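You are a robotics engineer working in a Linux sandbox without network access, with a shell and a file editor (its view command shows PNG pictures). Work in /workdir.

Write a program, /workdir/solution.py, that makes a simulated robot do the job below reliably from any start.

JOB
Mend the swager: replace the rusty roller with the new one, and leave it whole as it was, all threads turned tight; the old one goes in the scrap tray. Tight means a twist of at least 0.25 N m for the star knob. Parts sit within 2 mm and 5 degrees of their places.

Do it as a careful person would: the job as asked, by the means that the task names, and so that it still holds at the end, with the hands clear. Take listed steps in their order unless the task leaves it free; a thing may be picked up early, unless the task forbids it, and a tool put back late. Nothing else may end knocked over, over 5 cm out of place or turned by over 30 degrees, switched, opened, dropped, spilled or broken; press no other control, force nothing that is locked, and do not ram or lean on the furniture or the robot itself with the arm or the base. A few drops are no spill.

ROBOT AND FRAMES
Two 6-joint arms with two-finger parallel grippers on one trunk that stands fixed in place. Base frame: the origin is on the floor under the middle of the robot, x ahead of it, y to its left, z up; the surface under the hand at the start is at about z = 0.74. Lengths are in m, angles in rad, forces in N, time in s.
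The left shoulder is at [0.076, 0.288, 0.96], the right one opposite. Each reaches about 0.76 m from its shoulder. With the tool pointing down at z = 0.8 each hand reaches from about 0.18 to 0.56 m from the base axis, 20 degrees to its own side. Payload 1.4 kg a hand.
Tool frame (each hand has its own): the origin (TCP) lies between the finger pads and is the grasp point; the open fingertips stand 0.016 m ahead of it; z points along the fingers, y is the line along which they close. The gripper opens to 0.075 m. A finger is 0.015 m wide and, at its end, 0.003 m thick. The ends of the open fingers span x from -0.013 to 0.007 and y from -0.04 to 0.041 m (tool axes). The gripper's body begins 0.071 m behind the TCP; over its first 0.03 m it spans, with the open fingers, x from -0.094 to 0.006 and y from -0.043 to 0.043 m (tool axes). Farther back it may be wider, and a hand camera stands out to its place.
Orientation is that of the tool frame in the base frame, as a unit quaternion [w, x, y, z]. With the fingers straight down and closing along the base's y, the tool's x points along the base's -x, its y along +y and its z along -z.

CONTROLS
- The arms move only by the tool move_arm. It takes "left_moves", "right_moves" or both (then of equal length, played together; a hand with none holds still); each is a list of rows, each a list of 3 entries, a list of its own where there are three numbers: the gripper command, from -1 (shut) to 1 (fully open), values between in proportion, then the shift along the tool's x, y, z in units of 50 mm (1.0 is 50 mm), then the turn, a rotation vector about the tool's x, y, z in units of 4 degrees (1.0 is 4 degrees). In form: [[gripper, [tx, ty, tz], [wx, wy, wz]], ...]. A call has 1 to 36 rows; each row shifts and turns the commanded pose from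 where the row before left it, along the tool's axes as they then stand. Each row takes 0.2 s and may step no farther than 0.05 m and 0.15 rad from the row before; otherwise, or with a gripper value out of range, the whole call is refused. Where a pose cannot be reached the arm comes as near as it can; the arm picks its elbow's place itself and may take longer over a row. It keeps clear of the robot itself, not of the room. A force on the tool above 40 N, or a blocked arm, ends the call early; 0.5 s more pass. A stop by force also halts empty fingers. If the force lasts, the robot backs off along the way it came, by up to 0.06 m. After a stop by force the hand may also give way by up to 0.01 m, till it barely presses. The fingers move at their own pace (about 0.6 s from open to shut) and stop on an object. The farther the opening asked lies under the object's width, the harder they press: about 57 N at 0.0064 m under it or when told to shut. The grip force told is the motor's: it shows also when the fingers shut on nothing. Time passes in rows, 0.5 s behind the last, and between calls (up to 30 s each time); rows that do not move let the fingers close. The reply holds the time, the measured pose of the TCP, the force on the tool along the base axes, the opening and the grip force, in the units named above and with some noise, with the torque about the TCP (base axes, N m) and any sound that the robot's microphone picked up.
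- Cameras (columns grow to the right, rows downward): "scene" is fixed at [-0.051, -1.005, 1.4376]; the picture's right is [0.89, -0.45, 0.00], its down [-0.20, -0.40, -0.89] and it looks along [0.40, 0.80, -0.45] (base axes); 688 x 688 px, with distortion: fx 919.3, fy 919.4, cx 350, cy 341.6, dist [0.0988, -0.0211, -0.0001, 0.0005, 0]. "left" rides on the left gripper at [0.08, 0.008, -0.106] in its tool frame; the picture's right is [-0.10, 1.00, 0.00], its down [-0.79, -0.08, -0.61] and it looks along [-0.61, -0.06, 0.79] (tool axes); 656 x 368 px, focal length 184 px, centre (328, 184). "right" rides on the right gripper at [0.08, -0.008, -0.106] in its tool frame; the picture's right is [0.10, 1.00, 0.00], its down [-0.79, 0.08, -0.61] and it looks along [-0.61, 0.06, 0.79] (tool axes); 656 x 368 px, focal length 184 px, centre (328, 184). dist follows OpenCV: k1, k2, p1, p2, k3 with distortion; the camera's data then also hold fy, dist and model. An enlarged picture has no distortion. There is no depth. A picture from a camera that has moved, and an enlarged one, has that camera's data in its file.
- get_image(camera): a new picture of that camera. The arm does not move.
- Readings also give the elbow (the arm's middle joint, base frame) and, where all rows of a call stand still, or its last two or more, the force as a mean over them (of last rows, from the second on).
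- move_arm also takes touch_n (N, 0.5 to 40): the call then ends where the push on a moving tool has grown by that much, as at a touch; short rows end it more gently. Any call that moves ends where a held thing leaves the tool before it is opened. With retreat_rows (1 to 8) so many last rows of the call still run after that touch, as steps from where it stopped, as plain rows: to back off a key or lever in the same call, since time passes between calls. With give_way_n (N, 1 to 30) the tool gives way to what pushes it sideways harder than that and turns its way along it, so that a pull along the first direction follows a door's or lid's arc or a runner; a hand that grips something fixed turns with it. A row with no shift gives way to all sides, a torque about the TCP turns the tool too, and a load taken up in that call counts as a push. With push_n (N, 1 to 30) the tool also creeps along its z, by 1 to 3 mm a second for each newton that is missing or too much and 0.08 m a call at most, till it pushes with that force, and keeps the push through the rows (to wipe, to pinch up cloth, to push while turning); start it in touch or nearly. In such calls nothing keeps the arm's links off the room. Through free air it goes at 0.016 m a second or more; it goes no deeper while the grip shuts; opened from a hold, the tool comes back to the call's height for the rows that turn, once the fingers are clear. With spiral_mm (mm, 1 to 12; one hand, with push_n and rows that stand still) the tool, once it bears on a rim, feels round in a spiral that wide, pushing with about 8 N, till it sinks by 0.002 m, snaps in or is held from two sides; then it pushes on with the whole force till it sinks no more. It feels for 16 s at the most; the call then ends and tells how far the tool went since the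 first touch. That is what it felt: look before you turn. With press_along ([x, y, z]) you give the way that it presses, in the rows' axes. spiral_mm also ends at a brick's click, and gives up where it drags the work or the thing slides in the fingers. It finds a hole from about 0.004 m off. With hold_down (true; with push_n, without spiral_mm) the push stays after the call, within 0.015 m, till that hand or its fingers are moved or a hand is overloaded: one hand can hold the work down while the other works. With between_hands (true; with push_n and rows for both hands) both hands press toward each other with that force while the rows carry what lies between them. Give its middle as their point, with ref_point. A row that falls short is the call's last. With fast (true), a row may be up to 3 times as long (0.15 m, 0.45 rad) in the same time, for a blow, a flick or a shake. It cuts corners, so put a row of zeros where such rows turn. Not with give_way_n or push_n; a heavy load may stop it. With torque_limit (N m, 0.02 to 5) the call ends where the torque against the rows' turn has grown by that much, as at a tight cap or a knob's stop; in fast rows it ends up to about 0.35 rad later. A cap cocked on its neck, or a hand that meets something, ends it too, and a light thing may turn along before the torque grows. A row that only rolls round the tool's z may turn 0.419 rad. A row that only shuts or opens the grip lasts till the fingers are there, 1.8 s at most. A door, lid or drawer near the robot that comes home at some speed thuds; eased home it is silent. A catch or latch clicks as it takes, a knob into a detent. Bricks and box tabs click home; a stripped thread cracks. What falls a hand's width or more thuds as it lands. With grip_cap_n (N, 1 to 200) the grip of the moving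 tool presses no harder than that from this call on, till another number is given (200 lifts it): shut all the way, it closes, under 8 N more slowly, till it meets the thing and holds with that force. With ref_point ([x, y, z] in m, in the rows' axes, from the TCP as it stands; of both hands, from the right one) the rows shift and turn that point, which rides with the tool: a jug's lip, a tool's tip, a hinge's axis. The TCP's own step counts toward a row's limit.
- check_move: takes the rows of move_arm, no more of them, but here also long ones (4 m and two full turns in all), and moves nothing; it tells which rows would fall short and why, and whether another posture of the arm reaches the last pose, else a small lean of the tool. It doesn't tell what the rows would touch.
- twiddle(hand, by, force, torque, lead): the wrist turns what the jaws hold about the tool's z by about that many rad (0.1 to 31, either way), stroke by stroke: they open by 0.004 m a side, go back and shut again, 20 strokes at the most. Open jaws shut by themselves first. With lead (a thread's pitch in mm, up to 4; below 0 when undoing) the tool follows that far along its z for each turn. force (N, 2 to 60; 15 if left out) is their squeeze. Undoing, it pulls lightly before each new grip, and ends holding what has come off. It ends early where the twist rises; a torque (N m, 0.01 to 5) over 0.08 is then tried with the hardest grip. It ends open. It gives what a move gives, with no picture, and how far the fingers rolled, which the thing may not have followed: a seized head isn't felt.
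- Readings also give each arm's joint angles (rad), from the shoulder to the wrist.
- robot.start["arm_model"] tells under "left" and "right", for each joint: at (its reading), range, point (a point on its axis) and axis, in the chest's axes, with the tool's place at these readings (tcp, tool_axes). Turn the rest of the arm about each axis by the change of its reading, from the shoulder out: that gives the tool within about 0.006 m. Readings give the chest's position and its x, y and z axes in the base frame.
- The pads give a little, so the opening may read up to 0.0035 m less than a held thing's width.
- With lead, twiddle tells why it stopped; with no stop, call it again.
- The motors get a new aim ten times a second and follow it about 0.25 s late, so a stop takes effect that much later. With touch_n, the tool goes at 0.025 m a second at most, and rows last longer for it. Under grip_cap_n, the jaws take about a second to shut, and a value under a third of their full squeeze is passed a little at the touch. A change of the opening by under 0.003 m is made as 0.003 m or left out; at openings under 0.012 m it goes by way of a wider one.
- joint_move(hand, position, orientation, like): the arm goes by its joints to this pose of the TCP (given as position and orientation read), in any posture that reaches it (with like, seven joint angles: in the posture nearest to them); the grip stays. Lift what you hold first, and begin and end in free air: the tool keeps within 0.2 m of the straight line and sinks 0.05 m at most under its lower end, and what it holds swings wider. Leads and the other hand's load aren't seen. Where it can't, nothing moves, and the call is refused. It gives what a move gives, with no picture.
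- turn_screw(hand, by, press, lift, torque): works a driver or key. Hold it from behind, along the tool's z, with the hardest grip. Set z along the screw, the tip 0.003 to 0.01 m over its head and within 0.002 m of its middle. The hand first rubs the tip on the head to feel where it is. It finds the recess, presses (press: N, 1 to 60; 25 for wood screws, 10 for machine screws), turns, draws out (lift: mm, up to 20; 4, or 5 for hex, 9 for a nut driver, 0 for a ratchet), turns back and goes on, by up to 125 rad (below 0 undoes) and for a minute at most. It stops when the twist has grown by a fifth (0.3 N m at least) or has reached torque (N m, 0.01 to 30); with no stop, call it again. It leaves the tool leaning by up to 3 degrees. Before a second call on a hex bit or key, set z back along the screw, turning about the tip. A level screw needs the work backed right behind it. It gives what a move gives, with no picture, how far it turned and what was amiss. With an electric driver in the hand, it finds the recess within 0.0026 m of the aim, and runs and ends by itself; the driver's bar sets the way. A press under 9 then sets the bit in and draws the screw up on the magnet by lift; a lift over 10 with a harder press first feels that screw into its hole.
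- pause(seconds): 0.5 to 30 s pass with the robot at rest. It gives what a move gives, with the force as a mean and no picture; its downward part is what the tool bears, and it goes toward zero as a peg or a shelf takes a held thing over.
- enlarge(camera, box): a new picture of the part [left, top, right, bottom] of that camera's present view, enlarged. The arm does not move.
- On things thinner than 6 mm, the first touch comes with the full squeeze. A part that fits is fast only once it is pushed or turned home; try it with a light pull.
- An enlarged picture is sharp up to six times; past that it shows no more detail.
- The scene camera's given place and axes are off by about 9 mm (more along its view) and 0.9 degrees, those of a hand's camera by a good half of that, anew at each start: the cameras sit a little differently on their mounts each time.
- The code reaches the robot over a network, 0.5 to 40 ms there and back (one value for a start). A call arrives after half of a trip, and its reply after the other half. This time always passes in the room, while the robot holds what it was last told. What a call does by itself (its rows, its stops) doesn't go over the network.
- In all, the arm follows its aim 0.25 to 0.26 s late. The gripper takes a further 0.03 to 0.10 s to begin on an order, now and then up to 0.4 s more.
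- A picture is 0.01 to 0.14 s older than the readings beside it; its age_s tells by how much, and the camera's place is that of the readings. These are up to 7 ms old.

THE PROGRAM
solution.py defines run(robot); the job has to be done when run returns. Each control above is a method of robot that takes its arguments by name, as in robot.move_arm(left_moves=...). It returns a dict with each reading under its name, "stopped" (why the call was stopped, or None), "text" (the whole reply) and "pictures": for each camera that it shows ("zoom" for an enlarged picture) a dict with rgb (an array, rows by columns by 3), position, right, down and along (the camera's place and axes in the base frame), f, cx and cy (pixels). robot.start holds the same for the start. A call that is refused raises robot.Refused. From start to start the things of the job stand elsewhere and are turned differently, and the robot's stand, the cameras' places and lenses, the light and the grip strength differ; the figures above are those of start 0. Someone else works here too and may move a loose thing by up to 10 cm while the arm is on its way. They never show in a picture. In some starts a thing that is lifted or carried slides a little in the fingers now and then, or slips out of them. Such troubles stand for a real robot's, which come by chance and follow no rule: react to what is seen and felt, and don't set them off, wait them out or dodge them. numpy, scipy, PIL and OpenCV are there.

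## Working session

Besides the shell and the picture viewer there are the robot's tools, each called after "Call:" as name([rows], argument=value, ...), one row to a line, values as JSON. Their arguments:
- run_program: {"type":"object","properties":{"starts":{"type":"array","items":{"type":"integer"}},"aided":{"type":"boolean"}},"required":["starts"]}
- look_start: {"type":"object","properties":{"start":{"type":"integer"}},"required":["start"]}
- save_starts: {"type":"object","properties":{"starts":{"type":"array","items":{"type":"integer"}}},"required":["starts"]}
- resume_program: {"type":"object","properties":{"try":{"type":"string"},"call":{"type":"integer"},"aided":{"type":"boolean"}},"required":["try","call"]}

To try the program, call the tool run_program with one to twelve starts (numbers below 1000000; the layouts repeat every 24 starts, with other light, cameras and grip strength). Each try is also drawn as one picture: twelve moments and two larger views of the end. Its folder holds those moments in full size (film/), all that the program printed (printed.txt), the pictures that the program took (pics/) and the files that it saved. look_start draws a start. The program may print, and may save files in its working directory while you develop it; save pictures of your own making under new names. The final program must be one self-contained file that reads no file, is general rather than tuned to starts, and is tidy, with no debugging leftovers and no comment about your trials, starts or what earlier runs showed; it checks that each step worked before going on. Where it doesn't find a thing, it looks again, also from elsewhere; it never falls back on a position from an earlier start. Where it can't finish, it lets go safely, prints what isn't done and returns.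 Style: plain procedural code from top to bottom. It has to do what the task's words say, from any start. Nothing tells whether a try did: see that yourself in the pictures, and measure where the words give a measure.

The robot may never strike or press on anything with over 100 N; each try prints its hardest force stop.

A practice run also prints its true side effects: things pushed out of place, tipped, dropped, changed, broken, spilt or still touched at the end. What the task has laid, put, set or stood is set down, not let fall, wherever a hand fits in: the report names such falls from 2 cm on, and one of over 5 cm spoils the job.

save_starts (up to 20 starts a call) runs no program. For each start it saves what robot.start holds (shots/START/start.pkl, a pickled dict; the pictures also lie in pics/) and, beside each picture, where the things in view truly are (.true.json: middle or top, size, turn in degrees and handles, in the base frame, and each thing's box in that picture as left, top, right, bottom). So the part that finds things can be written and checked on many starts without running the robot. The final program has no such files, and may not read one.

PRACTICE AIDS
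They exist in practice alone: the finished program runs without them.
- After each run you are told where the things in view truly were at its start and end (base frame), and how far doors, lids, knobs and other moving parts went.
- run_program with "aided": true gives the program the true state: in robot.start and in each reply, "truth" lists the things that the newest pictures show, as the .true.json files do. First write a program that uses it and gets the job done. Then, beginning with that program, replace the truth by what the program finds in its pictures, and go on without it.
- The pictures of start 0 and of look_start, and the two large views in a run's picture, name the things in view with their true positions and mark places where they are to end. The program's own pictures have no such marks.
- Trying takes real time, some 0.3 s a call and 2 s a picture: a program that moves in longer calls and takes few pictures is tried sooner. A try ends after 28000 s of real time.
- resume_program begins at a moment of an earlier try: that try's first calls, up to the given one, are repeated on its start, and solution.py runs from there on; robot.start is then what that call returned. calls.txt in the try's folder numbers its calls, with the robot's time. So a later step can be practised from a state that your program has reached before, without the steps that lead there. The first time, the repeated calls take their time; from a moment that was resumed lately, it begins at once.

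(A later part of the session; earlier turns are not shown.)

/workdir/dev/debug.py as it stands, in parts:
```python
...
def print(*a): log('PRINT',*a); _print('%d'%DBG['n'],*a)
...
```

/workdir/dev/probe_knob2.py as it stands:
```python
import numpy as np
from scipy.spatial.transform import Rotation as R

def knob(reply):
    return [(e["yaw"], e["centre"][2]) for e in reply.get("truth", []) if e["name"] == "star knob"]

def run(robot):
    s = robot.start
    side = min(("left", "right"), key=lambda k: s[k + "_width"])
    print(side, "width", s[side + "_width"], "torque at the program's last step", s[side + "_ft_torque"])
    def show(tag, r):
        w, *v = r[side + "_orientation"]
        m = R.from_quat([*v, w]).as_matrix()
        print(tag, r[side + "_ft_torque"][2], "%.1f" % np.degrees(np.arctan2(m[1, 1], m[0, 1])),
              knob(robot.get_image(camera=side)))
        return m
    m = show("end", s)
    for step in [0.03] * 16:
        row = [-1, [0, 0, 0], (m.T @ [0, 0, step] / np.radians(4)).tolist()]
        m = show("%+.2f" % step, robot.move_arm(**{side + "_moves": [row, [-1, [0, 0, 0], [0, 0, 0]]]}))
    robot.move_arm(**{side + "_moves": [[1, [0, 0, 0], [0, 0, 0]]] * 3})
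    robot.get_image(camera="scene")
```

View /tmp/e207.png

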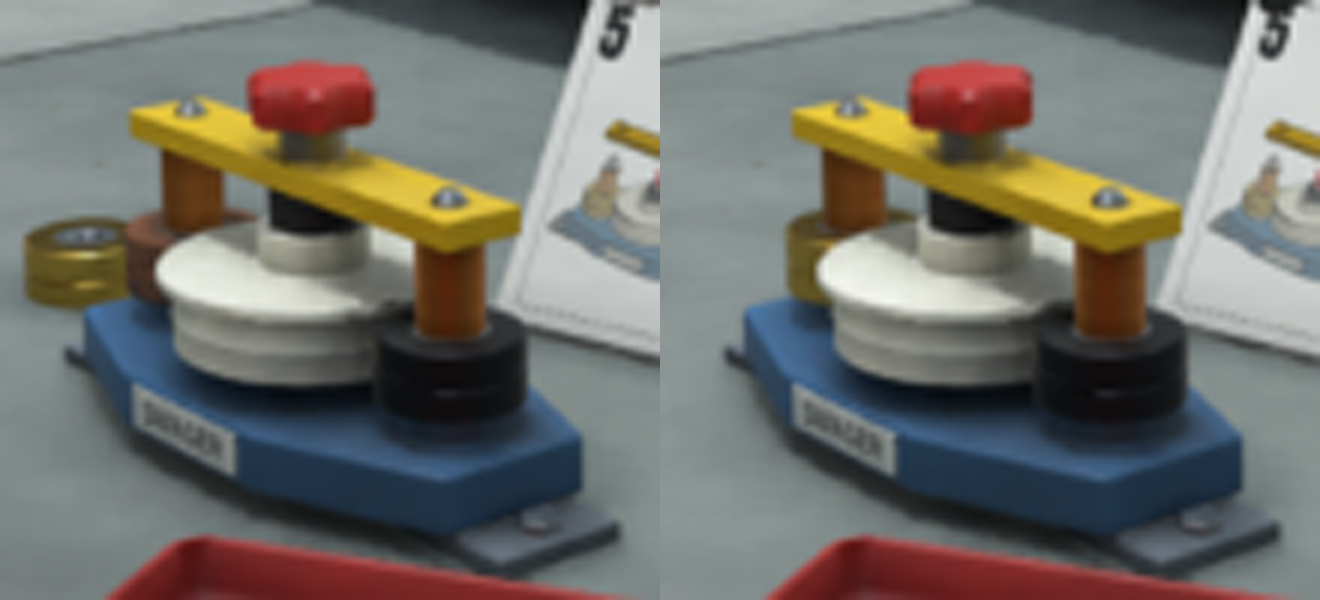

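Call:
run_program(starts=[212,213,214,215,216,217,218,219,220,221,222,223], aided=false)

```text
start 212: the program ran to its end; ended at 845 s after 555 calls; force stops 0; side effects: none; picture: runs/044_start212/film.png
truly, at the start (base frame, m): new roller middle [0.516, 0.222, 0.752], turned -158.0 degrees; black roller middle [0.48, -0.078, 0.792], turned -90.0 degrees; beading disc middle [0.48, 0.0, 0.801], turned -90.0 degrees; ring spacer middle [0.48, 0.0, 0.83], turned -90.0 degrees; bronze collar middle [0.48, 0.078, 0.82], turned -90.0 degrees; bronze collar middle [0.48, -0.078, 0.82], turned -90.0 degrees; bridge bar middle [0.48, 0.0, 0.843], turned -90.0 degrees; star knob middle [0.48, 0.0, 0.862], turned -90.0 degrees; rusty roller middle [0.48, 0.078, 0.792], turned -90.0 degrees; scrap tray top [0.386, -0.219, 0.744], turned -67.0 degrees; scrap tray middle [0.386, -0.219, 0.752], turned -67.0 degrees; leaflet middle [0.715, 0.013, 0.873], turned -100.0 degrees
truly, at the end (base frame, m): new roller middle [0.48, 0.078, 0.792], turned 174.0 degrees; black roller middle [0.48, -0.078, 0.792], turned -90.0 degrees; beading disc middle [0.48, 0.0, 0.801], turned -89.0 degrees; ring spacer middle [0.48, 0.0, 0.83], turned -92.0 degrees; bronze collar middle [0.48, 0.078, 0.82], turned -92.0 degrees; bronze collar middle [0.48, -0.078, 0.82], turned -90.0 degrees; bridge bar middle [0.48, 0.0, 0.843], turned -90.0 degrees; star knob middle [0.48, 0.0, 0.862], turned -98.0 degrees; rusty roller middle [0.391, -0.223, 0.756], turned -111.0 degrees; scrap tray top [0.386, -0.219, 0.744], turned -67.0 degrees; scrap tray middle [0.386, -0.219, 0.752], turned -67.0 degrees
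The swager is mended.

start 213: the program ran to its end; ended at 881 s after 582 calls; force stops 0; side effects: none; picture: runs/044_start213/film.png
truly, at the start (base frame, m): new roller middle [0.299, 0.228, 0.752], turned 40.0 degrees; black roller middle [0.43, -0.028, 0.792], turned -90.0 degrees; beading disc middle [0.43, 0.05, 0.801], turned -90.0 degrees; ring spacer middle [0.43, 0.05, 0.83], turned -90.0 degrees; bronze collar middle [0.43, 0.128, 0.82], turned -90.0 degrees; bronze collar middle [0.43, -0.028, 0.82], turned -90.0 degrees; bridge bar middle [0.43, 0.05, 0.843], turned -90.0 degrees; star knob middle [0.43, 0.05, 0.862], turned -90.0 degrees; rusty roller middle [0.43, 0.128, 0.792], turned -90.0 degrees; scrap tray top [0.375, -0.251, 0.744], turned -92.0 degrees; scrap tray middle [0.375, -0.251, 0.752], turned -92.0 degrees; leaflet middle [0.692, 0.002, 0.873], turned -73.0 degrees
truly, at the end (base frame, m): new roller middle [0.43, 0.128, 0.792], turned 72.0 degrees; black roller middle [0.43, -0.028, 0.792], turned -90.0 degrees; beading disc middle [0.43, 0.05, 0.801], turned -90.0 degrees; ring spacer middle [0.43, 0.05, 0.83], turned -91.0 degrees; bronze collar middle [0.43, 0.128, 0.82], turned 61.0 degrees; bronze collar middle [0.43, -0.028, 0.82], turned -90.0 degrees; bridge bar middle [0.43, 0.05, 0.843], turned -90.0 degrees; star knob middle [0.43, 0.05, 0.862], turned 26.0 degrees; rusty roller middle [0.373, -0.253, 0.756], turned -119.0 degrees; scrap tray top [0.375, -0.251, 0.744], turned -92.0 degrees; scrap tray middle [0.375, -0.251, 0.752], turned -92.0 degrees
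The collar slipped out of the fingers.
The swager is mended.

start 214: the program ran to its end; ended at 922 s after 601 calls; force stops 0; side effects: none; picture: runs/044_start214/film.png
truly, at the start (base frame, m): new roller middle [0.345, 0.203, 0.752], turned -154.0 degrees; black roller middle [0.48, -0.178, 0.792], turned -90.0 degrees; beading disc middle [0.48, -0.1, 0.801], turned -90.0 degrees; ring spacer middle [0.48, -0.1, 0.83], turned -90.0 degrees; bronze collar middle [0.48, -0.022, 0.82], turned -90.0 degrees; bronze collar middle [0.48, -0.178, 0.82], turned -90.0 degrees; bridge bar middle [0.48, -0.1, 0.843], turned -90.0 degrees; star knob middle [0.48, -0.1, 0.862], turned -90.0 degrees; rusty roller middle [0.48, -0.022, 0.792], turned -90.0 degrees; scrap tray top [0.487, -0.419, 0.744], turned -66.0 degrees; scrap tray middle [0.487, -0.419, 0.752], turned -66.0 degrees
truly, at the end (base frame, m): new roller middle [0.48, -0.022, 0.792], turned -130.0 degrees; black roller middle [0.48, -0.178, 0.792], turned -90.0 degrees; beading disc middle [0.48, -0.1, 0.801], turned -75.0 degrees; ring spacer middle [0.48, -0.1, 0.83], turned -90.0 degrees; bronze collar middle [0.48, -0.022, 0.82], turned -95.0 degrees; bronze collar middle [0.48, -0.178, 0.82], turned -90.0 degrees; bridge bar middle [0.479, -0.1, 0.843], turned -90.0 degrees; star knob middle [0.48, -0.1, 0.862], turned -97.0 degrees; rusty roller middle [0.491, -0.42, 0.756], turned -125.0 degrees; scrap tray top [0.487, -0.419, 0.744], turned -66.0 degrees; scrap tray middle [0.487, -0.419, 0.752], turned -66.0 degrees; purple tea tin middle [0.34, 0.75, 0.773], turned -90.0 degrees
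The swager is mended.

start 215: the program ran to its end; ended at 961 s after 663 calls; force stops 0; side effects: none; picture: runs/044_start215/film.png
truly, at the start (base frame, m): new roller middle [0.386, -0.032, 0.752], turned -86.0 degrees; black roller middle [0.48, -0.078, 0.792], turned -90.0 degrees; beading disc middle [0.48, 0.0, 0.801], turned -90.0 degrees; ring spacer middle [0.48, 0.0, 0.83], turned -90.0 degrees; bronze collar middle [0.48, 0.078, 0.82], turned -90.0 degrees; bronze collar middle [0.48, -0.078, 0.82], turned -90.0 degrees; bridge bar middle [0.48, 0.0, 0.843], turned -90.0 degrees; star knob middle [0.48, 0.0, 0.862], turned -90.0 degrees; rusty roller middle [0.48, 0.078, 0.792], turned -90.0 degrees; scrap tray top [0.432, -0.242, 0.744], turned -106.0 degrees; scrap tray middle [0.432, -0.242, 0.752], turned -106.0 degrees
truly, at the end (base frame, m): new roller middle [0.48, 0.078, 0.792], turned -101.0 degrees; black roller middle [0.48, -0.078, 0.792], turned -90.0 degrees; beading disc middle [0.48, 0.0, 0.801], turned 150.0 degrees; ring spacer middle [0.48, 0.0, 0.83], turned -99.0 degrees; bronze collar middle [0.48, 0.078, 0.82], turned -60.0 degrees; bronze collar middle [0.48, -0.078, 0.82], turned -90.0 degrees; bridge bar middle [0.481, -0.001, 0.843], turned -90.0 degrees; star knob middle [0.48, 0.0, 0.862], turned 87.0 degrees; rusty roller middle [0.442, -0.24, 0.756], turned -89.0 degrees; scrap tray top [0.432, -0.242, 0.744], turned -106.0 degrees; scrap tray middle [0.432, -0.242, 0.752], turned -106.0 degrees
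The spacer does not stand where it was put.
The bar slipped out of the fingers.
The knob slipped out of the fingers.
The upturned knob slipped out of the fingers.
The swager is mended.

start 216: the program ran to its end; ended at 872 s after 573 calls; force stops 0; side effects: none; picture: runs/044_start216/film.png
truly, at the start (base frame, m): new roller middle [0.529, 0.267, 0.752], turned 114.0 degrees; black roller middle [0.48, -0.078, 0.792], turned -90.0 degrees; beading disc middle [0.48, 0.0, 0.801], turned -90.0 degrees; ring spacer middle [0.48, 0.0, 0.83], turned -90.0 degrees; bronze collar middle [0.48, 0.078, 0.82], turned -90.0 degrees; bronze collar middle [0.48, -0.078, 0.82], turned -90.0 degrees; bridge bar middle [0.48, 0.0, 0.843], turned -90.0 degrees; star knob middle [0.48, 0.0, 0.862], turned -90.0 degrees; rusty roller middle [0.48, 0.078, 0.792], turned -90.0 degrees; scrap tray top [0.413, -0.27, 0.744], turned -108.0 degrees; scrap tray middle [0.413, -0.27, 0.752], turned -108.0 degrees
truly, at the end (base frame, m): 
The collar slipped out of the fingers.
The swager is mended.

start 217: the program ran to its end; ended at 832 s after 530 calls; force stops 0; side effects: none; picture: runs/044_start217/film.png
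truly, at the start (base frame, m): new roller middle [0.413, 0.264, 0.752], turned -156.0 degrees; black roller middle [0.43, -0.028, 0.792], turned -90.0 degrees; beading disc middle [0.43, 0.05, 0.801], turned -90.0 degrees; ring spacer middle [0.43, 0.05, 0.83], turned -90.0 degrees; bronze collar middle [0.43, 0.128, 0.82], turned -90.0 degrees; bronze collar middle [0.43, -0.028, 0.82], turned -90.0 degrees; bridge bar middle [0.43, 0.05, 0.843], turned -90.0 degrees; star knob middle [0.43, 0.05, 0.862], turned -90.0 degrees; rusty roller middle [0.43, 0.128, 0.792], turned -90.0 degrees; scrap tray top [0.327, -0.234, 0.744], turned -62.0 degrees; scrap tray middle [0.327, -0.234, 0.752], turned -62.0 degrees; leaflet middle [0.689, -0.078, 0.873], turned -82.0 degrees
truly, at the end (base frame, m): new roller middle [0.43, 0.128, 0.792], turned -178.0 degrees; black roller middle [0.43, -0.028, 0.792], turned -90.0 degrees; beading disc middle [0.43, 0.05, 0.801], turned -150.0 degrees; ring spacer middle [0.43, 0.05, 0.83], turned -91.0 degrees; bronze collar middle [0.43, 0.128, 0.82], turned -90.0 degrees; bronze collar middle [0.43, -0.028, 0.82], turned -90.0 degrees; bridge bar middle [0.431, 0.05, 0.843], turned -90.0 degrees; star knob middle [0.43, 0.05, 0.862], turned 144.0 degrees; rusty roller middle [0.329, -0.239, 0.756], turned -122.0 degrees; scrap tray top [0.327, -0.234, 0.744], turned -62.0 degrees; scrap tray middle [0.327, -0.234, 0.752], turned -62.0 degrees
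The swager is mended.

start 218: the program ran to its end; ended at 821 s after 536 calls; force stops 0; side effects: none; picture: runs/044_start218/film.png
truly, at the start (base frame, m): new roller middle [0.596, 0.275, 0.752], turned 59.0 degrees; black roller middle [0.48, 0.022, 0.792], turned -90.0 degrees; beading disc middle [0.48, 0.1, 0.801], turned -90.0 degrees; ring spacer middle [0.48, 0.1, 0.83], turned -90.0 degrees; bronze collar middle [0.48, 0.178, 0.82], turned -90.0 degrees; bronze collar middle [0.48, 0.022, 0.82], turned -90.0 degrees; bridge bar middle [0.48, 0.1, 0.843], turned -90.0 degrees; star knob middle [0.48, 0.1, 0.862], turned -90.0 degrees; rusty roller middle [0.48, 0.178, 0.792], turned -90.0 degrees; scrap tray top [0.489, -0.194, 0.744], turned -127.0 degrees; scrap tray middle [0.489, -0.194, 0.752], turned -127.0 degrees
truly, at the end (base frame, m): new roller middle [0.48, 0.178, 0.792], turned 41.0 degrees; black roller middle [0.48, 0.022, 0.792], turned -90.0 degrees; beading disc middle [0.48, 0.1, 0.801], turned -90.0 degrees; ring spacer middle [0.48, 0.1, 0.83], turned -90.0 degrees; bronze collar middle [0.48, 0.178, 0.82], turned -90.0 degrees; bronze collar middle [0.48, 0.022, 0.82], turned -90.0 degrees; bridge bar middle [0.48, 0.099, 0.843], turned -90.0 degrees; star knob middle [0.48, 0.1, 0.862], turned 145.0 degrees; rusty roller middle [0.488, -0.196, 0.756], turned -127.0 degrees; scrap tray top [0.489, -0.194, 0.744], turned -127.0 degrees; scrap tray middle [0.489, -0.194, 0.752], turned -127.0 degrees
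The swager is mended.

start 219: the program ran to its end; ended at 864 s after 586 calls; force stops 0; side effects: none; picture: runs/044_start219/film.png
truly, at the start (base frame, m): new roller middle [0.553, 0.166, 0.752], turned 125.0 degrees; black roller middle [0.43, -0.078, 0.792], turned -90.0 degrees; beading disc middle [0.43, 0.0, 0.801], turned -90.0 degrees; ring spacer middle [0.43, 0.0, 0.83], turned -90.0 degrees; bronze collar middle [0.43, 0.078, 0.82], turned -90.0 degrees; bronze collar middle [0.43, -0.078, 0.82], turned -90.0 degrees; bridge bar middle [0.43, 0.0, 0.843], turned -90.0 degrees; star knob middle [0.43, 0.0, 0.862], turned -90.0 degrees; rusty roller middle [0.43, 0.078, 0.792], turned -90.0 degrees; scrap tray top [0.466, -0.301, 0.744], turned -68.0 degrees; scrap tray middle [0.466, -0.301, 0.752], turned -68.0 degrees
truly, at the end (base frame, m): new roller middle [0.43, 0.078, 0.792], turned 105.0 degrees; black roller middle [0.43, -0.078, 0.792], turned -90.0 degrees; beading disc middle [0.43, 0.0, 0.801], turned -90.0 degrees; ring spacer middle [0.43, 0.0, 0.83], turned -90.0 degrees; bronze collar middle [0.43, 0.078, 0.82], turned -90.0 degrees; bronze collar middle [0.43, -0.078, 0.82], turned -90.0 degrees; bridge bar middle [0.43, 0.0, 0.843], turned -90.0 degrees; star knob middle [0.43, 0.0, 0.862], turned -96.0 degrees; rusty roller middle [0.471, -0.301, 0.756], turned -111.0 degrees; scrap tray top [0.466, -0.301, 0.744], turned -68.0 degrees; scrap tray middle [0.466, -0.301, 0.752], turned -68.0 degrees
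The swager is mended.

start 220: the program ran to its end; ended at 886 s after 572 calls; force stops 0; side effects: none; picture: runs/044_start220/film.png
truly, at the start (base frame, m): new roller middle [0.355, 0.197, 0.752], turned 14.0 degrees; black roller middle [0.43, -0.128, 0.792], turned -90.0 degrees; beading disc middle [0.43, -0.05, 0.801], turned -90.0 degrees; ring spacer middle [0.43, -0.05, 0.83], turned -90.0 degrees; bronze collar middle [0.43, 0.028, 0.82], turned -90.0 degrees; bronze collar middle [0.43, -0.128, 0.82], turned -90.0 degrees; bridge bar middle [0.43, -0.05, 0.843], turned -90.0 degrees; star knob middle [0.43, -0.05, 0.862], turned -90.0 degrees; rusty roller middle [0.43, 0.028, 0.792], turned -90.0 degrees; scrap tray top [0.576, -0.317, 0.744], turned -89.0 degrees
truly, at the end (base frame, m): new roller middle [0.43, 0.028, 0.792], turned 1.0 degrees; black roller middle [0.43, -0.128, 0.792], turned -90.0 degrees; beading disc middle [0.43, -0.05, 0.801], turned -75.0 degrees; ring spacer middle [0.43, -0.05, 0.83], turned -91.0 degrees; bronze collar middle [0.43, 0.028, 0.82], turned -88.0 degrees; bronze collar middle [0.43, -0.128, 0.82], turned -90.0 degrees; bridge bar middle [0.43, -0.05, 0.843], turned -90.0 degrees; star knob middle [0.43, -0.05, 0.862], turned -97.0 degrees; rusty roller middle [0.58, -0.319, 0.756], turned -149.0 degrees; scrap tray top [0.576, -0.317, 0.744], turned -89.0 degrees; scrap tray middle [0.576, -0.317, 0.752], turned -89.0 degrees
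The knob slipped out of the fingers.
The swager is mended.

start 221: the program ran to its end; ended at 842 s after 543 calls; force stops 0; side effects: none; picture: runs/044_start221/film.png
truly, at the start (base frame, m): new roller middle [0.552, 0.168, 0.752], turned -11.0 degrees; black roller middle [0.48, -0.078, 0.792], turned -90.0 degrees; beading disc middle [0.48, 0.0, 0.801], turned -90.0 degrees; ring spacer middle [0.48, 0.0, 0.83], turned -90.0 degrees; bronze collar middle [0.48, 0.078, 0.82], turned -90.0 degrees; bronze collar middle [0.48, -0.078, 0.82], turned -90.0 degrees; bridge bar middle [0.48, 0.0, 0.843], turned -90.0 degrees; star knob middle [0.48, 0.0, 0.862], turned -90.0 degrees; rusty roller middle [0.48, 0.078, 0.792], turned -90.0 degrees; scrap tray top [0.368, -0.271, 0.744], turned -102.0 degrees; scrap tray middle [0.368, -0.271, 0.752], turned -102.0 degrees
truly, at the end (base frame, m): new roller middle [0.48, 0.078, 0.792], turned -33.0 degrees; black roller middle [0.48, -0.078, 0.792], turned -90.0 degrees; beading disc middle [0.48, 0.0, 0.801], turned -90.0 degrees; ring spacer middle [0.48, 0.0, 0.83], turned -91.0 degrees; bronze collar middle [0.48, 0.078, 0.82], turned -76.0 degrees; bronze collar middle [0.48, -0.078, 0.82], turned -90.0 degrees; bridge bar middle [0.48, -0.001, 0.843], turned -90.0 degrees; star knob middle [0.48, 0.0, 0.862], turned 18.0 degrees; rusty roller middle [0.372, -0.274, 0.756], turned -146.0 degrees; scrap tray top [0.368, -0.271, 0.744], turned -102.0 degrees; scrap tray middle [0.368, -0.271, 0.752], turned -102.0 degrees
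The swager is mended.

start 222: the program ran to its end; ended at 860 s after 570 calls; force stops 0; side effects: none; picture: runs/044_start222/film.png
truly, at the start (base frame, m): new roller middle [0.318, 0.051, 0.752], turned -21.0 degrees; black roller middle [0.48, -0.078, 0.792], turned -90.0 degrees; beading disc middle [0.48, 0.0, 0.801], turned -90.0 degrees; ring spacer middle [0.48, 0.0, 0.83], turned -90.0 degrees; bronze collar middle [0.48, 0.078, 0.82], turned -90.0 degrees; bronze collar middle [0.48, -0.078, 0.82], turned -90.0 degrees; bridge bar middle [0.48, 0.0, 0.843], turned -90.0 degrees; star knob middle [0.48, 0.0, 0.862], turned -90.0 degrees; rusty roller middle [0.48, 0.078, 0.792], turned -90.0 degrees; scrap tray top [0.475, -0.271, 0.744], turned -112.0 degrees; scrap tray middle [0.475, -0.271, 0.752], turned -112.0 degrees
truly, at the end (base frame, m): new roller middle [0.48, 0.078, 0.792], turned 31.0 degrees; black roller middle [0.48, -0.078, 0.792], turned -90.0 degrees; beading disc middle [0.48, 0.0, 0.801], turned -90.0 degrees; ring spacer middle [0.48, 0.0, 0.83], turned -90.0 degrees; bronze collar middle [0.48, 0.078, 0.82], turned -94.0 degrees; bronze collar middle [0.48, -0.078, 0.82], turned -90.0 degrees; bridge bar middle [0.48, -0.001, 0.843], turned -90.0 degrees; star knob middle [0.48, 0.0, 0.862], turned 21.0 degrees; rusty roller middle [0.485, -0.268, 0.756], turned -96.0 degrees; scrap tray top [0.475, -0.271, 0.744], turned -112.0 degrees; scrap tray middle [0.475, -0.271, 0.752], turned -112.0 degrees
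The knob slipped out of the fingers.
The swager is mended.

start 223: the program ran to its end; ended at 862 s after 585 calls; force stops 0; side effects: none; picture: runs/044_start223/film.png
truly, at the start (base frame, m): new roller middle [0.307, 0.227, 0.752], turned -42.0 degrees; black roller middle [0.48, 0.022, 0.792], turned -90.0 degrees; beading disc middle [0.48, 0.1, 0.801], turned -90.0 degrees; ring spacer middle [0.48, 0.1, 0.83], turned -90.0 degrees; bronze collar middle [0.48, 0.178, 0.82], turned -90.0 degrees; bronze collar middle [0.48, 0.022, 0.82], turned -90.0 degrees; bridge bar middle [0.48, 0.1, 0.843], turned -90.0 degrees; star knob middle [0.48, 0.1, 0.862], turned -90.0 degrees; rusty roller middle [0.48, 0.178, 0.792], turned -90.0 degrees; scrap tray top [0.417, -0.174, 0.744], turned -98.0 degrees; scrap tray middle [0.417, -0.174, 0.752], turned -98.0 degrees
truly, at the end (base frame, m): 
The rusty roller slipped out of the fingers.
The collar slipped out of the fingers.
The swager is mended.
```

```bash
cd /workdir && grep -H -i collar runs/*/printed.txt | cut -c1-120; echo; grep -n -i -E "collar|PRINT" runs/028_start24/log.txt | cut -c1-170 | head -60
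```

```text
runs/004_start11/printed.txt:[{'name': 'new roller', 'centre': [0.552, -0.046, 0.752], 'size': [0.052, 0.052, 0.024], 'y
runs/007_start5/printed.txt:[9 8s]    fit base [-5.25 -0.46  8.66  1.53 -0.76  2.25] f560 far_collar:0.90/20 rusty_rolle
runs/007_start5/printed.txt:[18 18s]    fit base [-5.91  6.72  0.08  0.54 -0.    0.12] f380 far_collar:0.74/23 rusty_rol
runs/007_start5/printed.txt:[28 28s]    fit base [-1.63 -1.68 -0.71  0.02  0.36 -0.08] f381 far_collar:0.76/25 rusty_rol
runs/007_start5/printed.txt:[47 50s]    fit base [ 1.24 -2.44 -0.92 -0.12  0.12 -0.22] f309 far_collar:0.83/30 rusty_rol
runs/007_start5/printed.txt:[56 59s]    fit base [-2.16  1.31 -0.1   0.03  0.18  0.5 ] f413 far_collar:0.91/34 rusty_rol
runs/007_start5/printed.txt:[66 69s]    fit base [-0.13 -0.43  1.51 -0.24  0.41 -0.24] f454 far_collar:1.00/26 black_rol
runs/007_start5/printed.txt:[76 80s]    fit base [ 0.32  0.37 -0.61  0.17  0.13 -0.04] f357 far_collar:0.62/21 rusty_rol
runs/007_start5/printed.txt:[81 86s]    fit base [  8.82  -5.37 -11.11   0.09   1.99   0.54] f551 far_collar:0.88/8 rust
runs/007_start5/printed.txt:[90 96s]    fit base [-4.56 -6.52  2.   -0.43  0.16 -0.01] f380 far_collar:0.93/15 rusty_rol
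runs/007_start5/printed.txt:[95 102s]    fit base [-0.6   3.56 -0.33  0.13  0.3   0.09] f384 far_collar:0.78/27 rusty_ro
runs/007_start5/printed.txt:[115 124s]    fit base [ 1.22 -0.62 -0.33  0.02  0.14 -0.12] f322 far_collar:0.88/17 rusty_r
runs/007_start5/printed.txt:[121 130s]    fit base [ 0.36  1.32 -0.45 -0.06  0.13 -0.08] f424 far_collar:0.50/2 rusty_ro
runs/007_start5/printed.txt:[131 141s]    fit base [ 0.05 -0.27  0.68  0.29  0.11  0.42] f467 rusty_roller:0.71/65 base:
runs/007_start5/printed.txt:[139 149s]    fit base [-0.16 -0.07 -0.34 -0.16  0.05 -0.04] f356 far_collar:0.82/11 rusty_r
runs/008_start5/printed.txt:[10 9s]    fit base [  8.84  -5.72 -11.72   0.18   2.05   0.46] f549 bar:0.98/95 base:0.82/1
runs/008_start5/printed.txt:[12 13s]    fit base [-3.42 -6.45  2.47 -0.5   0.24  0.06] f384 bar:0.98/219 base:0.95/87 di
runs/008_start5/printed.txt:[14 16s]    fit base [-1.4   1.77  0.23 -0.08  0.08 -0.01] f404 bar:0.96/233 base:0.92/100 d
runs/015_start1/printed.txt:[143 269s] == take_off collar
runs/015_start1/printed.txt:[150 279s] held True colla:0.77/101 collar est [ -1.4  78.2 133. ] tilt [-1.2 -0.1] yaw -30 
runs/015_start1/printed.txt:[157 289s] look_at True colla:0.55/131 collar est [ 26.  400.5  17.4] tilt [0. 0.] yaw 22 tr
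runs/015_start2/printed.txt:[145 267s] == take_off collar
runs/015_start2/printed.txt:[155 280s] held True colla:0.81/96 collar est [  0.1  79.1 138. ] tilt [-1.2  0. ] yaw -15 t
runs/015_start2/printed.txt:[162 289s] look_at True colla:0.56/134 collar est [  6.9 299.7  16. ] tilt [0. 0.] yaw 13 tr
runs/016_start0/printed.txt:[143 270s] == take_off collar
runs/016_start0/printed.txt:[151 281s] held True colla:0.92/100 collar est [ -2.5  78.3 131.4] tilt [-2.5 -0. ] yaw -30 
runs/016_start0/printed.txt:[158 292s] look_at True colla:0.98/136 collar est [-140.3  399.8   15.7] tilt [0. 0.] yaw 49
runs/016_start1/printed.txt:[144 270s] == take_off collar
runs/016_start1/printed.txt:[151 280s] held True colla:0.87/107 collar est [ -1.4  78.9 131.4] tilt [-1.1 -0.1] yaw -30 
runs/016_start1/printed.txt:[158 289s] look_at True colla:0.97/133 collar est [ 21.6 399.5  17.5] tilt [0. 0.] yaw 21 tr
runs/016_start13/printed.txt:[149 276s] == take_off collar
runs/016_start13/printed.txt:[157 287s] held True colla:0.78/129 collar est [ -1.5  79.2 144.8] tilt [-2.8 -0.3] yaw -30
runs/016_start13/printed.txt:[165 298s] look_at True colla:1.00/137 collar est [-37.5 480.7  13.3] tilt [0. 0.] yaw 21 t
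runs/016_start2/printed.txt:[146 265s] == take_off collar
runs/016_start2/printed.txt:[154 276s] held True colla:0.89/99 collar est [ -2.2  78.5 130.7] tilt [-1.3 -0. ] yaw -15 t
runs/016_start2/printed.txt:[161 285s] look_at True colla:0.94/134 collar est [  5.9 301.8  16.2] tilt [0. 0.] yaw 13 tr
runs/016_start5/printed.txt:[147 272s] == take_off collar
runs/016_start5/printed.txt:[156 285s] held True colla:0.89/109 collar est [ -2.4  79.3 146.6] tilt [-3.  -0.2] yaw -30 
runs/016_start5/printed.txt:[163 295s] look_at True colla:0.99/135 collar est [-139.8  399.1   16.3] tilt [0. 0.] yaw 49
runs/016_start8/printed.txt:[142 267s] == take_off collar
runs/016_start8/printed.txt:[153 281s] held True colla:0.84/103 collar est [ -1.2  79.3 145.3] tilt [-2.7 -0.2] yaw -45 
runs/016_start8/printed.txt:[160 291s] look_at True colla:0.98/137 collar est [ 25.2 399.8  14.6] tilt [0. 0.] yaw 0 tru
runs/021_start2/printed.txt:163 The collar slipped out of the fingers.
runs/024_start19/printed.txt:351 The collar slipped out of the fingers.
runs/024_start19/printed.txt:384 A step failed: the collar was not found.
runs/024_start19/printed.txt:416 A step failed: the collar was not found.
runs/024_start19/printed.txt:448 A step failed: the collar was not found.
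runs/024_start19/printed.txt:480 A step failed: the collar was not found.
runs/024_start19/printed.txt:512 A step failed: the collar was not found.
runs/024_start19/printed.txt:544 A step failed: the collar was not found.
runs/024_start19/printed.txt:576 A step failed: the collar was not found.
runs/024_start19/printed.txt:608 A step failed: the collar was not found.
runs/024_start19/printed.txt:640 A step failed: the collar was not found.
runs/024_start19/printed.txt:672 A step failed: the collar was not found.
runs/024_start19/printed.txt:704 A step failed: the collar was not found.
runs/024_start19/printed.txt:705 Not done: the collar is not on the swager; the bar is not on the swager; the knob is no
runs/028_start29/printed.txt:379 The collar slipped out of the fingers.
runs/028_start44/printed.txt:395 The collar slipped out of the fingers.
runs/040_start122/printed.txt:366 The collar slipped out of the fingers.
runs/041_start207/printed.txt:The collar slipped out of the fingers.
runs/044_start213/printed.txt:The collar slipped out of the fingers.
runs/044_start216/printed.txt:The collar slipped out of the fingers.
runs/044_start223/printed.txt:The collar slipped out of the fingers.

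50:[152 283s] == take_off collar
54:[160 294s] held 0.86 moved [-0.3  0.1  1.2] collar [ -1.7  78.9 135.9] tilt [-1.9 -0.5] yaw -30 true [-2, 79, 135, -90, 1] err [ 0.3 -0.1  0.9]
57:[163 298s] held 1.00 moved [ 0.1 -0.  -0.4] collar [-138.1  398.7   71.2] tilt [ 0.7 -0.3] yaw 49 true [-135, 396, 70, -11, 2] err [-3.1  2.7  1.2]
60:[171 306s] look_at 0.96 1.00 collar [-139.3  401.2   18.2] tilt [0. 0.] yaw 50 true [-135, 398, 16, -10, 0] err [-4.3  3.2  2.2]
104:[246 408s] PRINT The new roller slipped out of the fingers.
185:[369 534s] == deliver collar
187:[372 538s] look_at 0.95 0.99 collar [-137.   400.9   17.7] tilt [0. 0.] yaw 50 true [-135, 398, 16, -10, 0] err [-2.   2.9  1.7]
189:[379 545s] held 0.95 moved [0.1 0.  0.2] collar [-137.9  400.3   41.7] tilt [-0.6 -0. ] yaw 20 true [-137, 398, 41, -11, 0] err [-0.9  2.3  0.7]
192:[380 549s] == line up collar
193:[381 549s] held 0.93 moved [ 0.   0.  -0.1] collar [  2.3  79.7 148.2] tilt [0.8 0.2] yaw -29 true [2, 80, 148, -60, 1] err [ 0.3 -0.3  0.2]
198:[395 559s] lined collar [ -0.4  78.1 133.8] tilt [-0.1 -0.1] yaw -30 true [0, 78, 134, -60, 0] err [-0.4  0.1 -0.2]
200:[404 568s] slid True lag [-0.  -0.6  3.7] collar [ 0.2 78.  80.3] tilt [-0.1 -0. ] yaw -30 true [0, 78, 81, -60, 0] err [ 0.2 -0.  -0.7]
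279:[584 891s] PRINT The swager is mended.
```

```bash
cd /workdir && python - <<'EOF'
import glob,cv2,numpy as np
for r in ('041_start207','044_start213','044_start216','044_start223','044_start215'):
    c=[l.split() for l in open('runs/%s/calls.txt'%r) if l[0].isdigit()]
    t=0;out=[]
    for x in c:
        out.append('%s:%.1f%s'%(x[0],float(x[1])-t,'' if x[-1]=='move_arm' else x[-1][0])); t=float(x[1])
    print(r,' '.join(out[-22:]))
rows=[]
for r in ('044_start216','044_start223'):
    fs=sorted(glob.glob('runs/%s/film/*'%r))
    rows.append(np.hstack([cv2.resize(cv2.imread(f)[:,120:520],(760,760),interpolation=cv2.INTER_CUBIC) for f in (fs[0],fs[-1])]))
cv2.imwrite('/tmp/e2.png',np.vstack(rows))
EOF
```

```text
041_start207 572:7.4 573:1.0 574:0.9 575:4.0 576:1.4 577:5.5 578:1.4 579:1.3 580:1.4 581:1.3 582:1.4 583:1.3 584:1.4 585:0.9 586:1.0 587:1.5 588:0.1e 589:0.1e 590:4.5 591:0.0g 592:0.1e 593:0.8e
044_start213 561:1.4 562:10.0 563:0.9 564:0.9 565:4.0 566:1.4 567:7.3 568:1.3 569:1.3 570:1.3 571:1.4 572:1.3 573:1.3 574:0.9 575:0.9 576:1.5 577:0.0e 578:0.1e 579:4.1 580:0.0g 581:0.1e 582:0.1e
044_start216 552:0.9 553:4.0 554:1.8 555:5.2 556:1.3 557:1.3 558:1.3 559:1.4 560:1.3 561:1.3 562:1.3 563:1.3 564:1.3 565:0.9 566:0.9 567:1.5 568:0.0e 569:0.1e 570:4.9 571:0.0g 572:0.0e 573:0.8e
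044_start223 564:1.0 565:0.9 566:3.9 567:1.5 568:3.7 569:1.3 570:1.4 571:1.3 572:1.3 573:1.3 574:1.4 575:1.3 576:1.3 577:0.9 578:0.9 579:1.6 580:0.0e 581:0.1e 582:3.9 583:0.0g 584:0.0e 585:0.9e
044_start215 642:0.9 643:4.0 644:1.4 645:7.2 646:0.9 647:1.0 648:3.9 649:1.5 650:5.6 651:1.3 652:1.4 653:1.3 654:1.4 655:0.9 656:0.9 657:1.6 658:0.0e 659:0.1e 660:4.4 661:0.1g 662:0.0e 663:0.2e
```

View /tmp/e2.png

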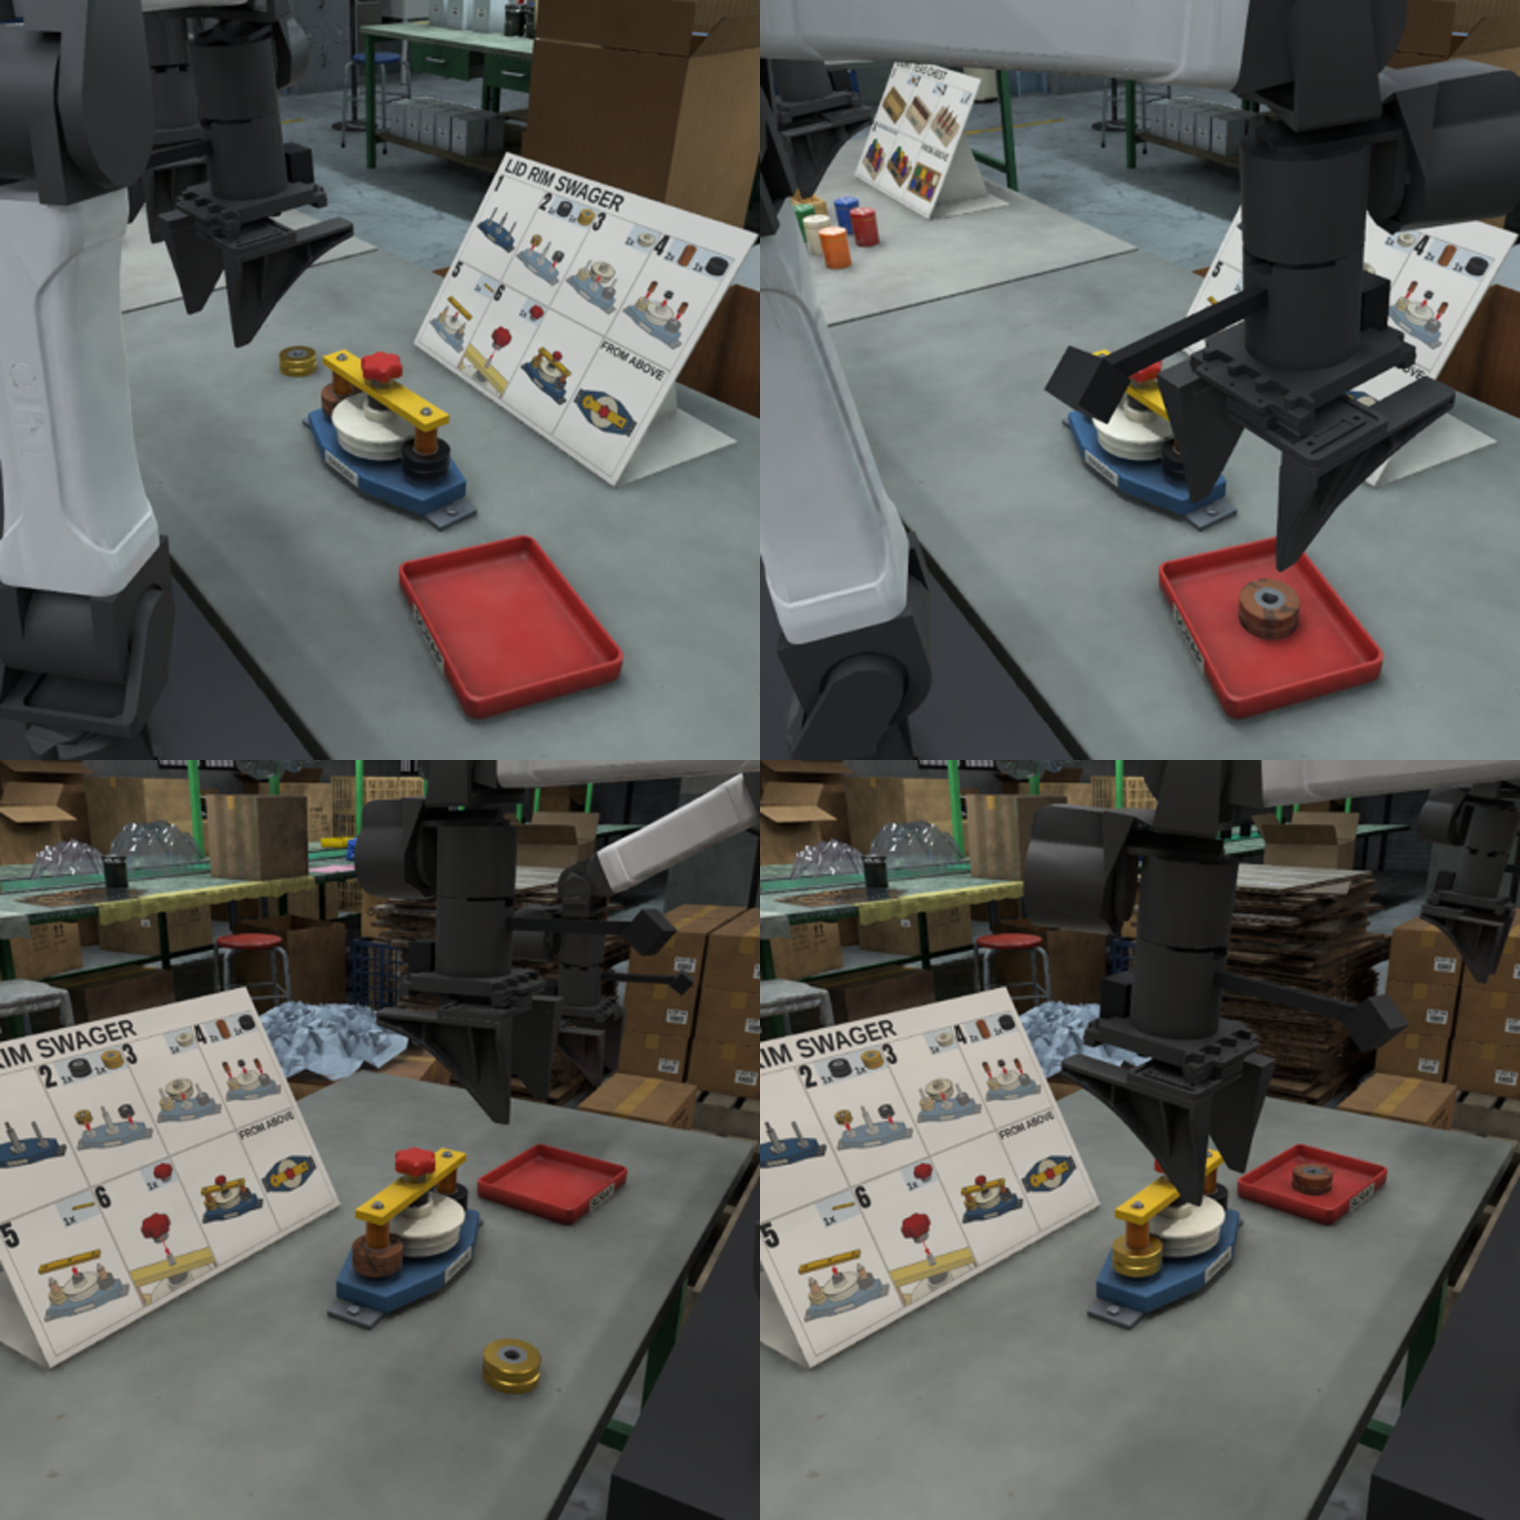

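```bash
cd /workdir && python - <<'EOF'
import glob,cv2,numpy as np
rows=[]
for r in ('044_start216','044_start223','044_start215'):
    f=sorted(glob.glob('runs/%s/pics/*.png'%r))
    g=max(i for i,p in enumerate(f) if not p.endswith('zoom.png'))
    z=[p for p in f[:g] if p.endswith('zoom.png')]
    row=[cv2.resize(cv2.imread(p),(656,368)) for p in (z[-4],z[-2])]
    cv2.putText(row[0],r[-3:],(6,24),0,0.8,(0,255,255),2)
    rows.append(np.hstack(row))
cv2.imwrite('/tmp/e3.png',np.vstack(rows))
EOF
sed 's/\[0.03\] \* 16/[0.03] * 13/' dev/probe_knob2.py > solution.py
```

```text
(no output)
```

View /tmp/e3.png

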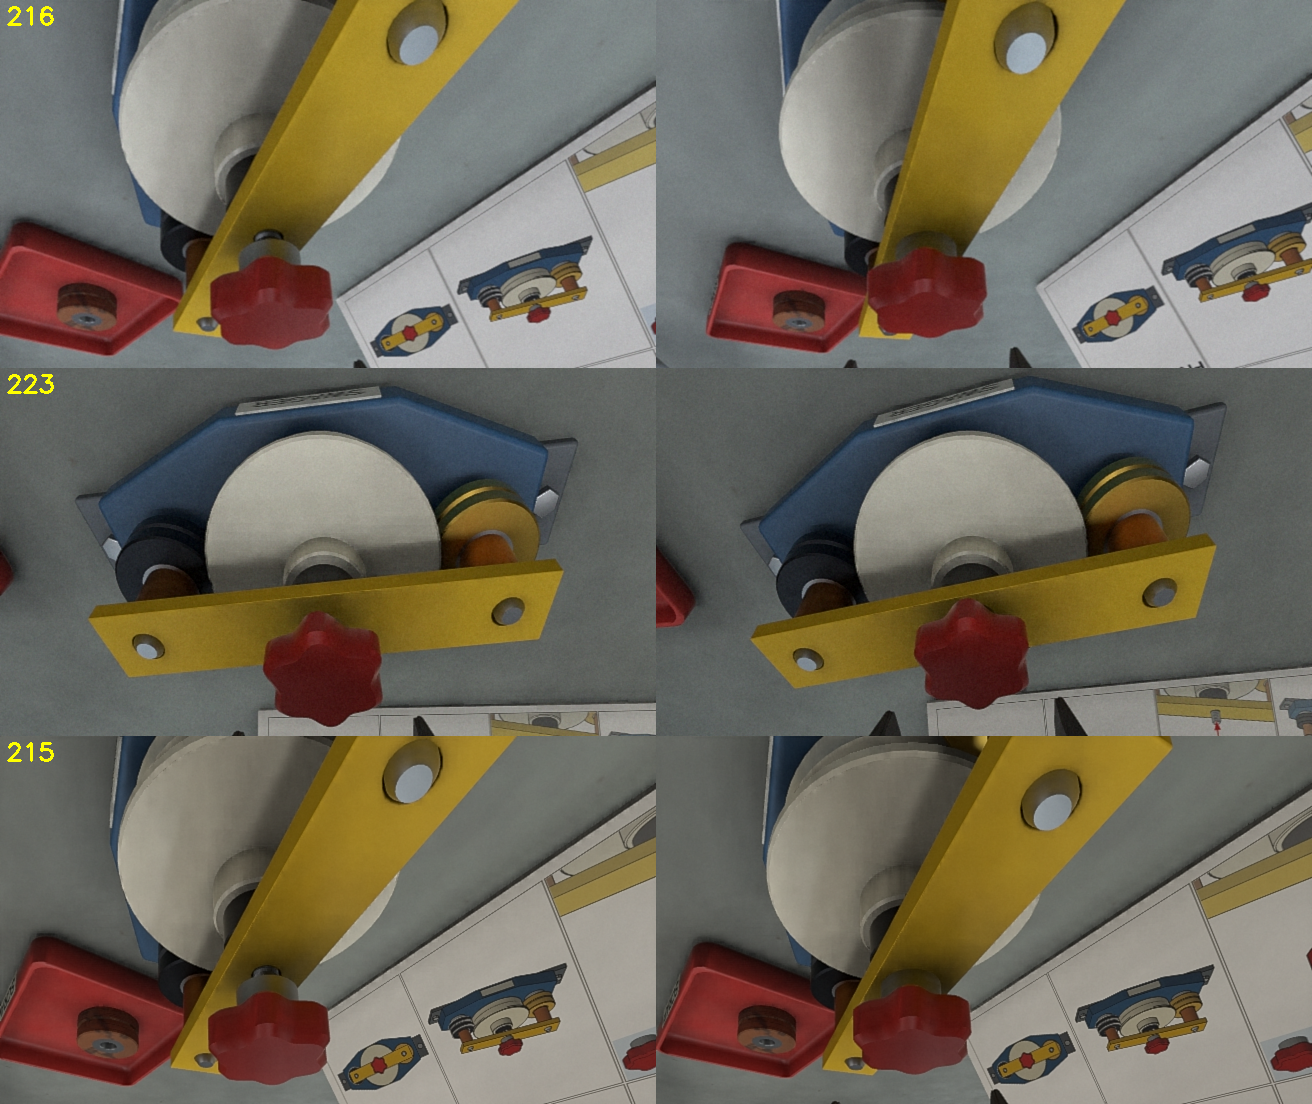

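Call:
resume_program(try="044_start215", call=654, aided=true)

```text
start 215: the program ran to its end; ended at 967 s after 29 calls; force stops 0; side effects: none; picture: runs/045_start215/film.png
truly, at the start (base frame, m): new roller middle [0.386, -0.032, 0.752], turned -86.0 degrees; black roller middle [0.48, -0.078, 0.792], turned -90.0 degrees; beading disc middle [0.48, 0.0, 0.801], turned -90.0 degrees; ring spacer middle [0.48, 0.0, 0.83], turned -90.0 degrees; bronze collar middle [0.48, 0.078, 0.82], turned -90.0 degrees; bronze collar middle [0.48, -0.078, 0.82], turned -90.0 degrees; bridge bar middle [0.48, 0.0, 0.843], turned -90.0 degrees; star knob middle [0.48, 0.0, 0.862], turned -90.0 degrees; rusty roller middle [0.48, 0.078, 0.792], turned -90.0 degrees; scrap tray top [0.432, -0.242, 0.744], turned -106.0 degrees; scrap tray middle [0.432, -0.242, 0.752], turned -106.0 degrees
truly, at the end (base frame, m): new roller middle [0.48, 0.078, 0.792], turned -101.0 degrees; black roller middle [0.48, -0.078, 0.792], turned -90.0 degrees; beading disc middle [0.48, 0.0, 0.801], turned 150.0 degrees; ring spacer middle [0.48, 0.0, 0.83], turned -99.0 degrees; bronze collar middle [0.48, 0.078, 0.82], turned -60.0 degrees; bronze collar middle [0.48, -0.078, 0.82], turned -90.0 degrees; bridge bar middle [0.481, -0.001, 0.843], turned -90.0 degrees; star knob middle [0.48, 0.0, 0.862], turned 106.0 degrees; rusty roller middle [0.442, -0.24, 0.756], turned -89.0 degrees; scrap tray top [0.432, -0.242, 0.744], turned -106.0 degrees; leaflet middle [0.747, 0.003, 0.873], turned -100.0 degrees; scrap tray middle [0.432, -0.242, 0.752], turned -106.0 degrees
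left width 0.0409 torque at the program's last step [-0.03, -0.38, 0.64]
end 0.64 27.3 [(87.0, 0.862)]
+0.03 0.04 27.5 [(87.0, 0.862)]
+0.03 -0.07 27.5 [(87.0, 0.862)]
+0.03 -0.2 28.0 [(88.0, 0.862)]
+0.03 -0.22 29.7 [(89.0, 0.862)]
+0.03 -0.13 31.8 [(91.0, 0.862)]
+0.03 -0.18 33.6 [(93.0, 0.862)]
+0.03 -0.09 35.4 [(95.0, 0.862)]
+0.03 -0.09 37.2 [(97.0, 0.862)]
+0.03 0.0 39.3 [(99.0, 0.862)]
+0.03 -0.07 41.0 [(101.0, 0.862)]
+0.03 -0.01 42.7 [(102.0, 0.862)]
+0.03 0.0 44.5 [(104.0, 0.862)]
+0.03 -0.03 46.3 [(106.0, 0.862)]
```

Call:
resume_program(try="044_start216", call=564, aided=true)

```text
start 216: the program ran to its end; ended at 876 s after 29 calls; force stops 0; side effects: none; picture: runs/046_start216/film.png
truly, at the start (base frame, m): new roller middle [0.529, 0.267, 0.752], turned 114.0 degrees; black roller middle [0.48, -0.078, 0.792], turned -90.0 degrees; beading disc middle [0.48, 0.0, 0.801], turned -90.0 degrees; ring spacer middle [0.48, 0.0, 0.83], turned -90.0 degrees; bronze collar middle [0.48, 0.078, 0.82], turned -90.0 degrees; bronze collar middle [0.48, -0.078, 0.82], turned -90.0 degrees; bridge bar middle [0.48, 0.0, 0.843], turned -90.0 degrees; star knob middle [0.48, 0.0, 0.862], turned -90.0 degrees; rusty roller middle [0.48, 0.078, 0.792], turned -90.0 degrees; scrap tray top [0.413, -0.27, 0.744], turned -108.0 degrees; scrap tray middle [0.413, -0.27, 0.752], turned -108.0 degrees
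truly, at the end (base frame, m): 
left width 0.0409 torque at the program's last step [0.24, -0.18, 0.64]
end 0.64 20.3 []
+0.03 0.16 20.4 []
+0.03 0.0 20.6 []
+0.03 -0.15 20.8 []
+0.03 -0.33 21.3 []
+0.03 -0.32 22.6 []
+0.03 -0.4 23.6 []
+0.03 -0.43 25.5 []
+0.03 -0.39 27.1 []
+0.03 -0.29 29.7 []
+0.03 -0.19 32.0 []
+0.03 -0.29 33.4 []
+0.03 -0.05 35.5 []
+0.03 -0.11 37.4 []
```

Call:
resume_program(try="044_start223", call=576, aided=true)

```text
start 223: the program ran to its end; ended at 868 s after 29 calls; force stops 0; side effects: none; picture: runs/047_start223/film.png
truly, at the start (base frame, m): new roller middle [0.307, 0.227, 0.752], turned -42.0 degrees; black roller middle [0.48, 0.022, 0.792], turned -90.0 degrees; beading disc middle [0.48, 0.1, 0.801], turned -90.0 degrees; ring spacer middle [0.48, 0.1, 0.83], turned -90.0 degrees; bronze collar middle [0.48, 0.178, 0.82], turned -90.0 degrees; bronze collar middle [0.48, 0.022, 0.82], turned -90.0 degrees; bridge bar middle [0.48, 0.1, 0.843], turned -90.0 degrees; star knob middle [0.48, 0.1, 0.862], turned -90.0 degrees; rusty roller middle [0.48, 0.178, 0.792], turned -90.0 degrees; scrap tray top [0.417, -0.174, 0.744], turned -98.0 degrees; scrap tray middle [0.417, -0.174, 0.752], turned -98.0 degrees
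truly, at the end (base frame, m): 
left width 0.041 torque at the program's last step [-0.19, -0.24, 0.6]
end 0.6 83.0 []
+0.03 0.26 83.0 []
+0.03 -0.04 82.9 []
+0.03 -0.07 83.0 []
+0.03 -0.18 83.3 []
+0.03 -0.39 83.3 []
+0.03 -0.59 84.7 []
+0.03 -0.38 86.8 []
+0.03 -0.3 89.3 []
+0.03 -0.19 91.5 []
+0.03 -0.1 93.9 []
+0.03 -0.05 96.6 []
+0.03 -0.08 98.2 []
+0.03 -0.05 99.6 []
```

```bash
cd /workdir && cp dev/final_b.py solution.py && md5sum solution.py runs/044_start223/solution.py
```

```text
5977021c862f7340a228a7e47b393740  solution.py
5977021c862f7340a228a7e47b393740  runs/044_start223/solution.py
```

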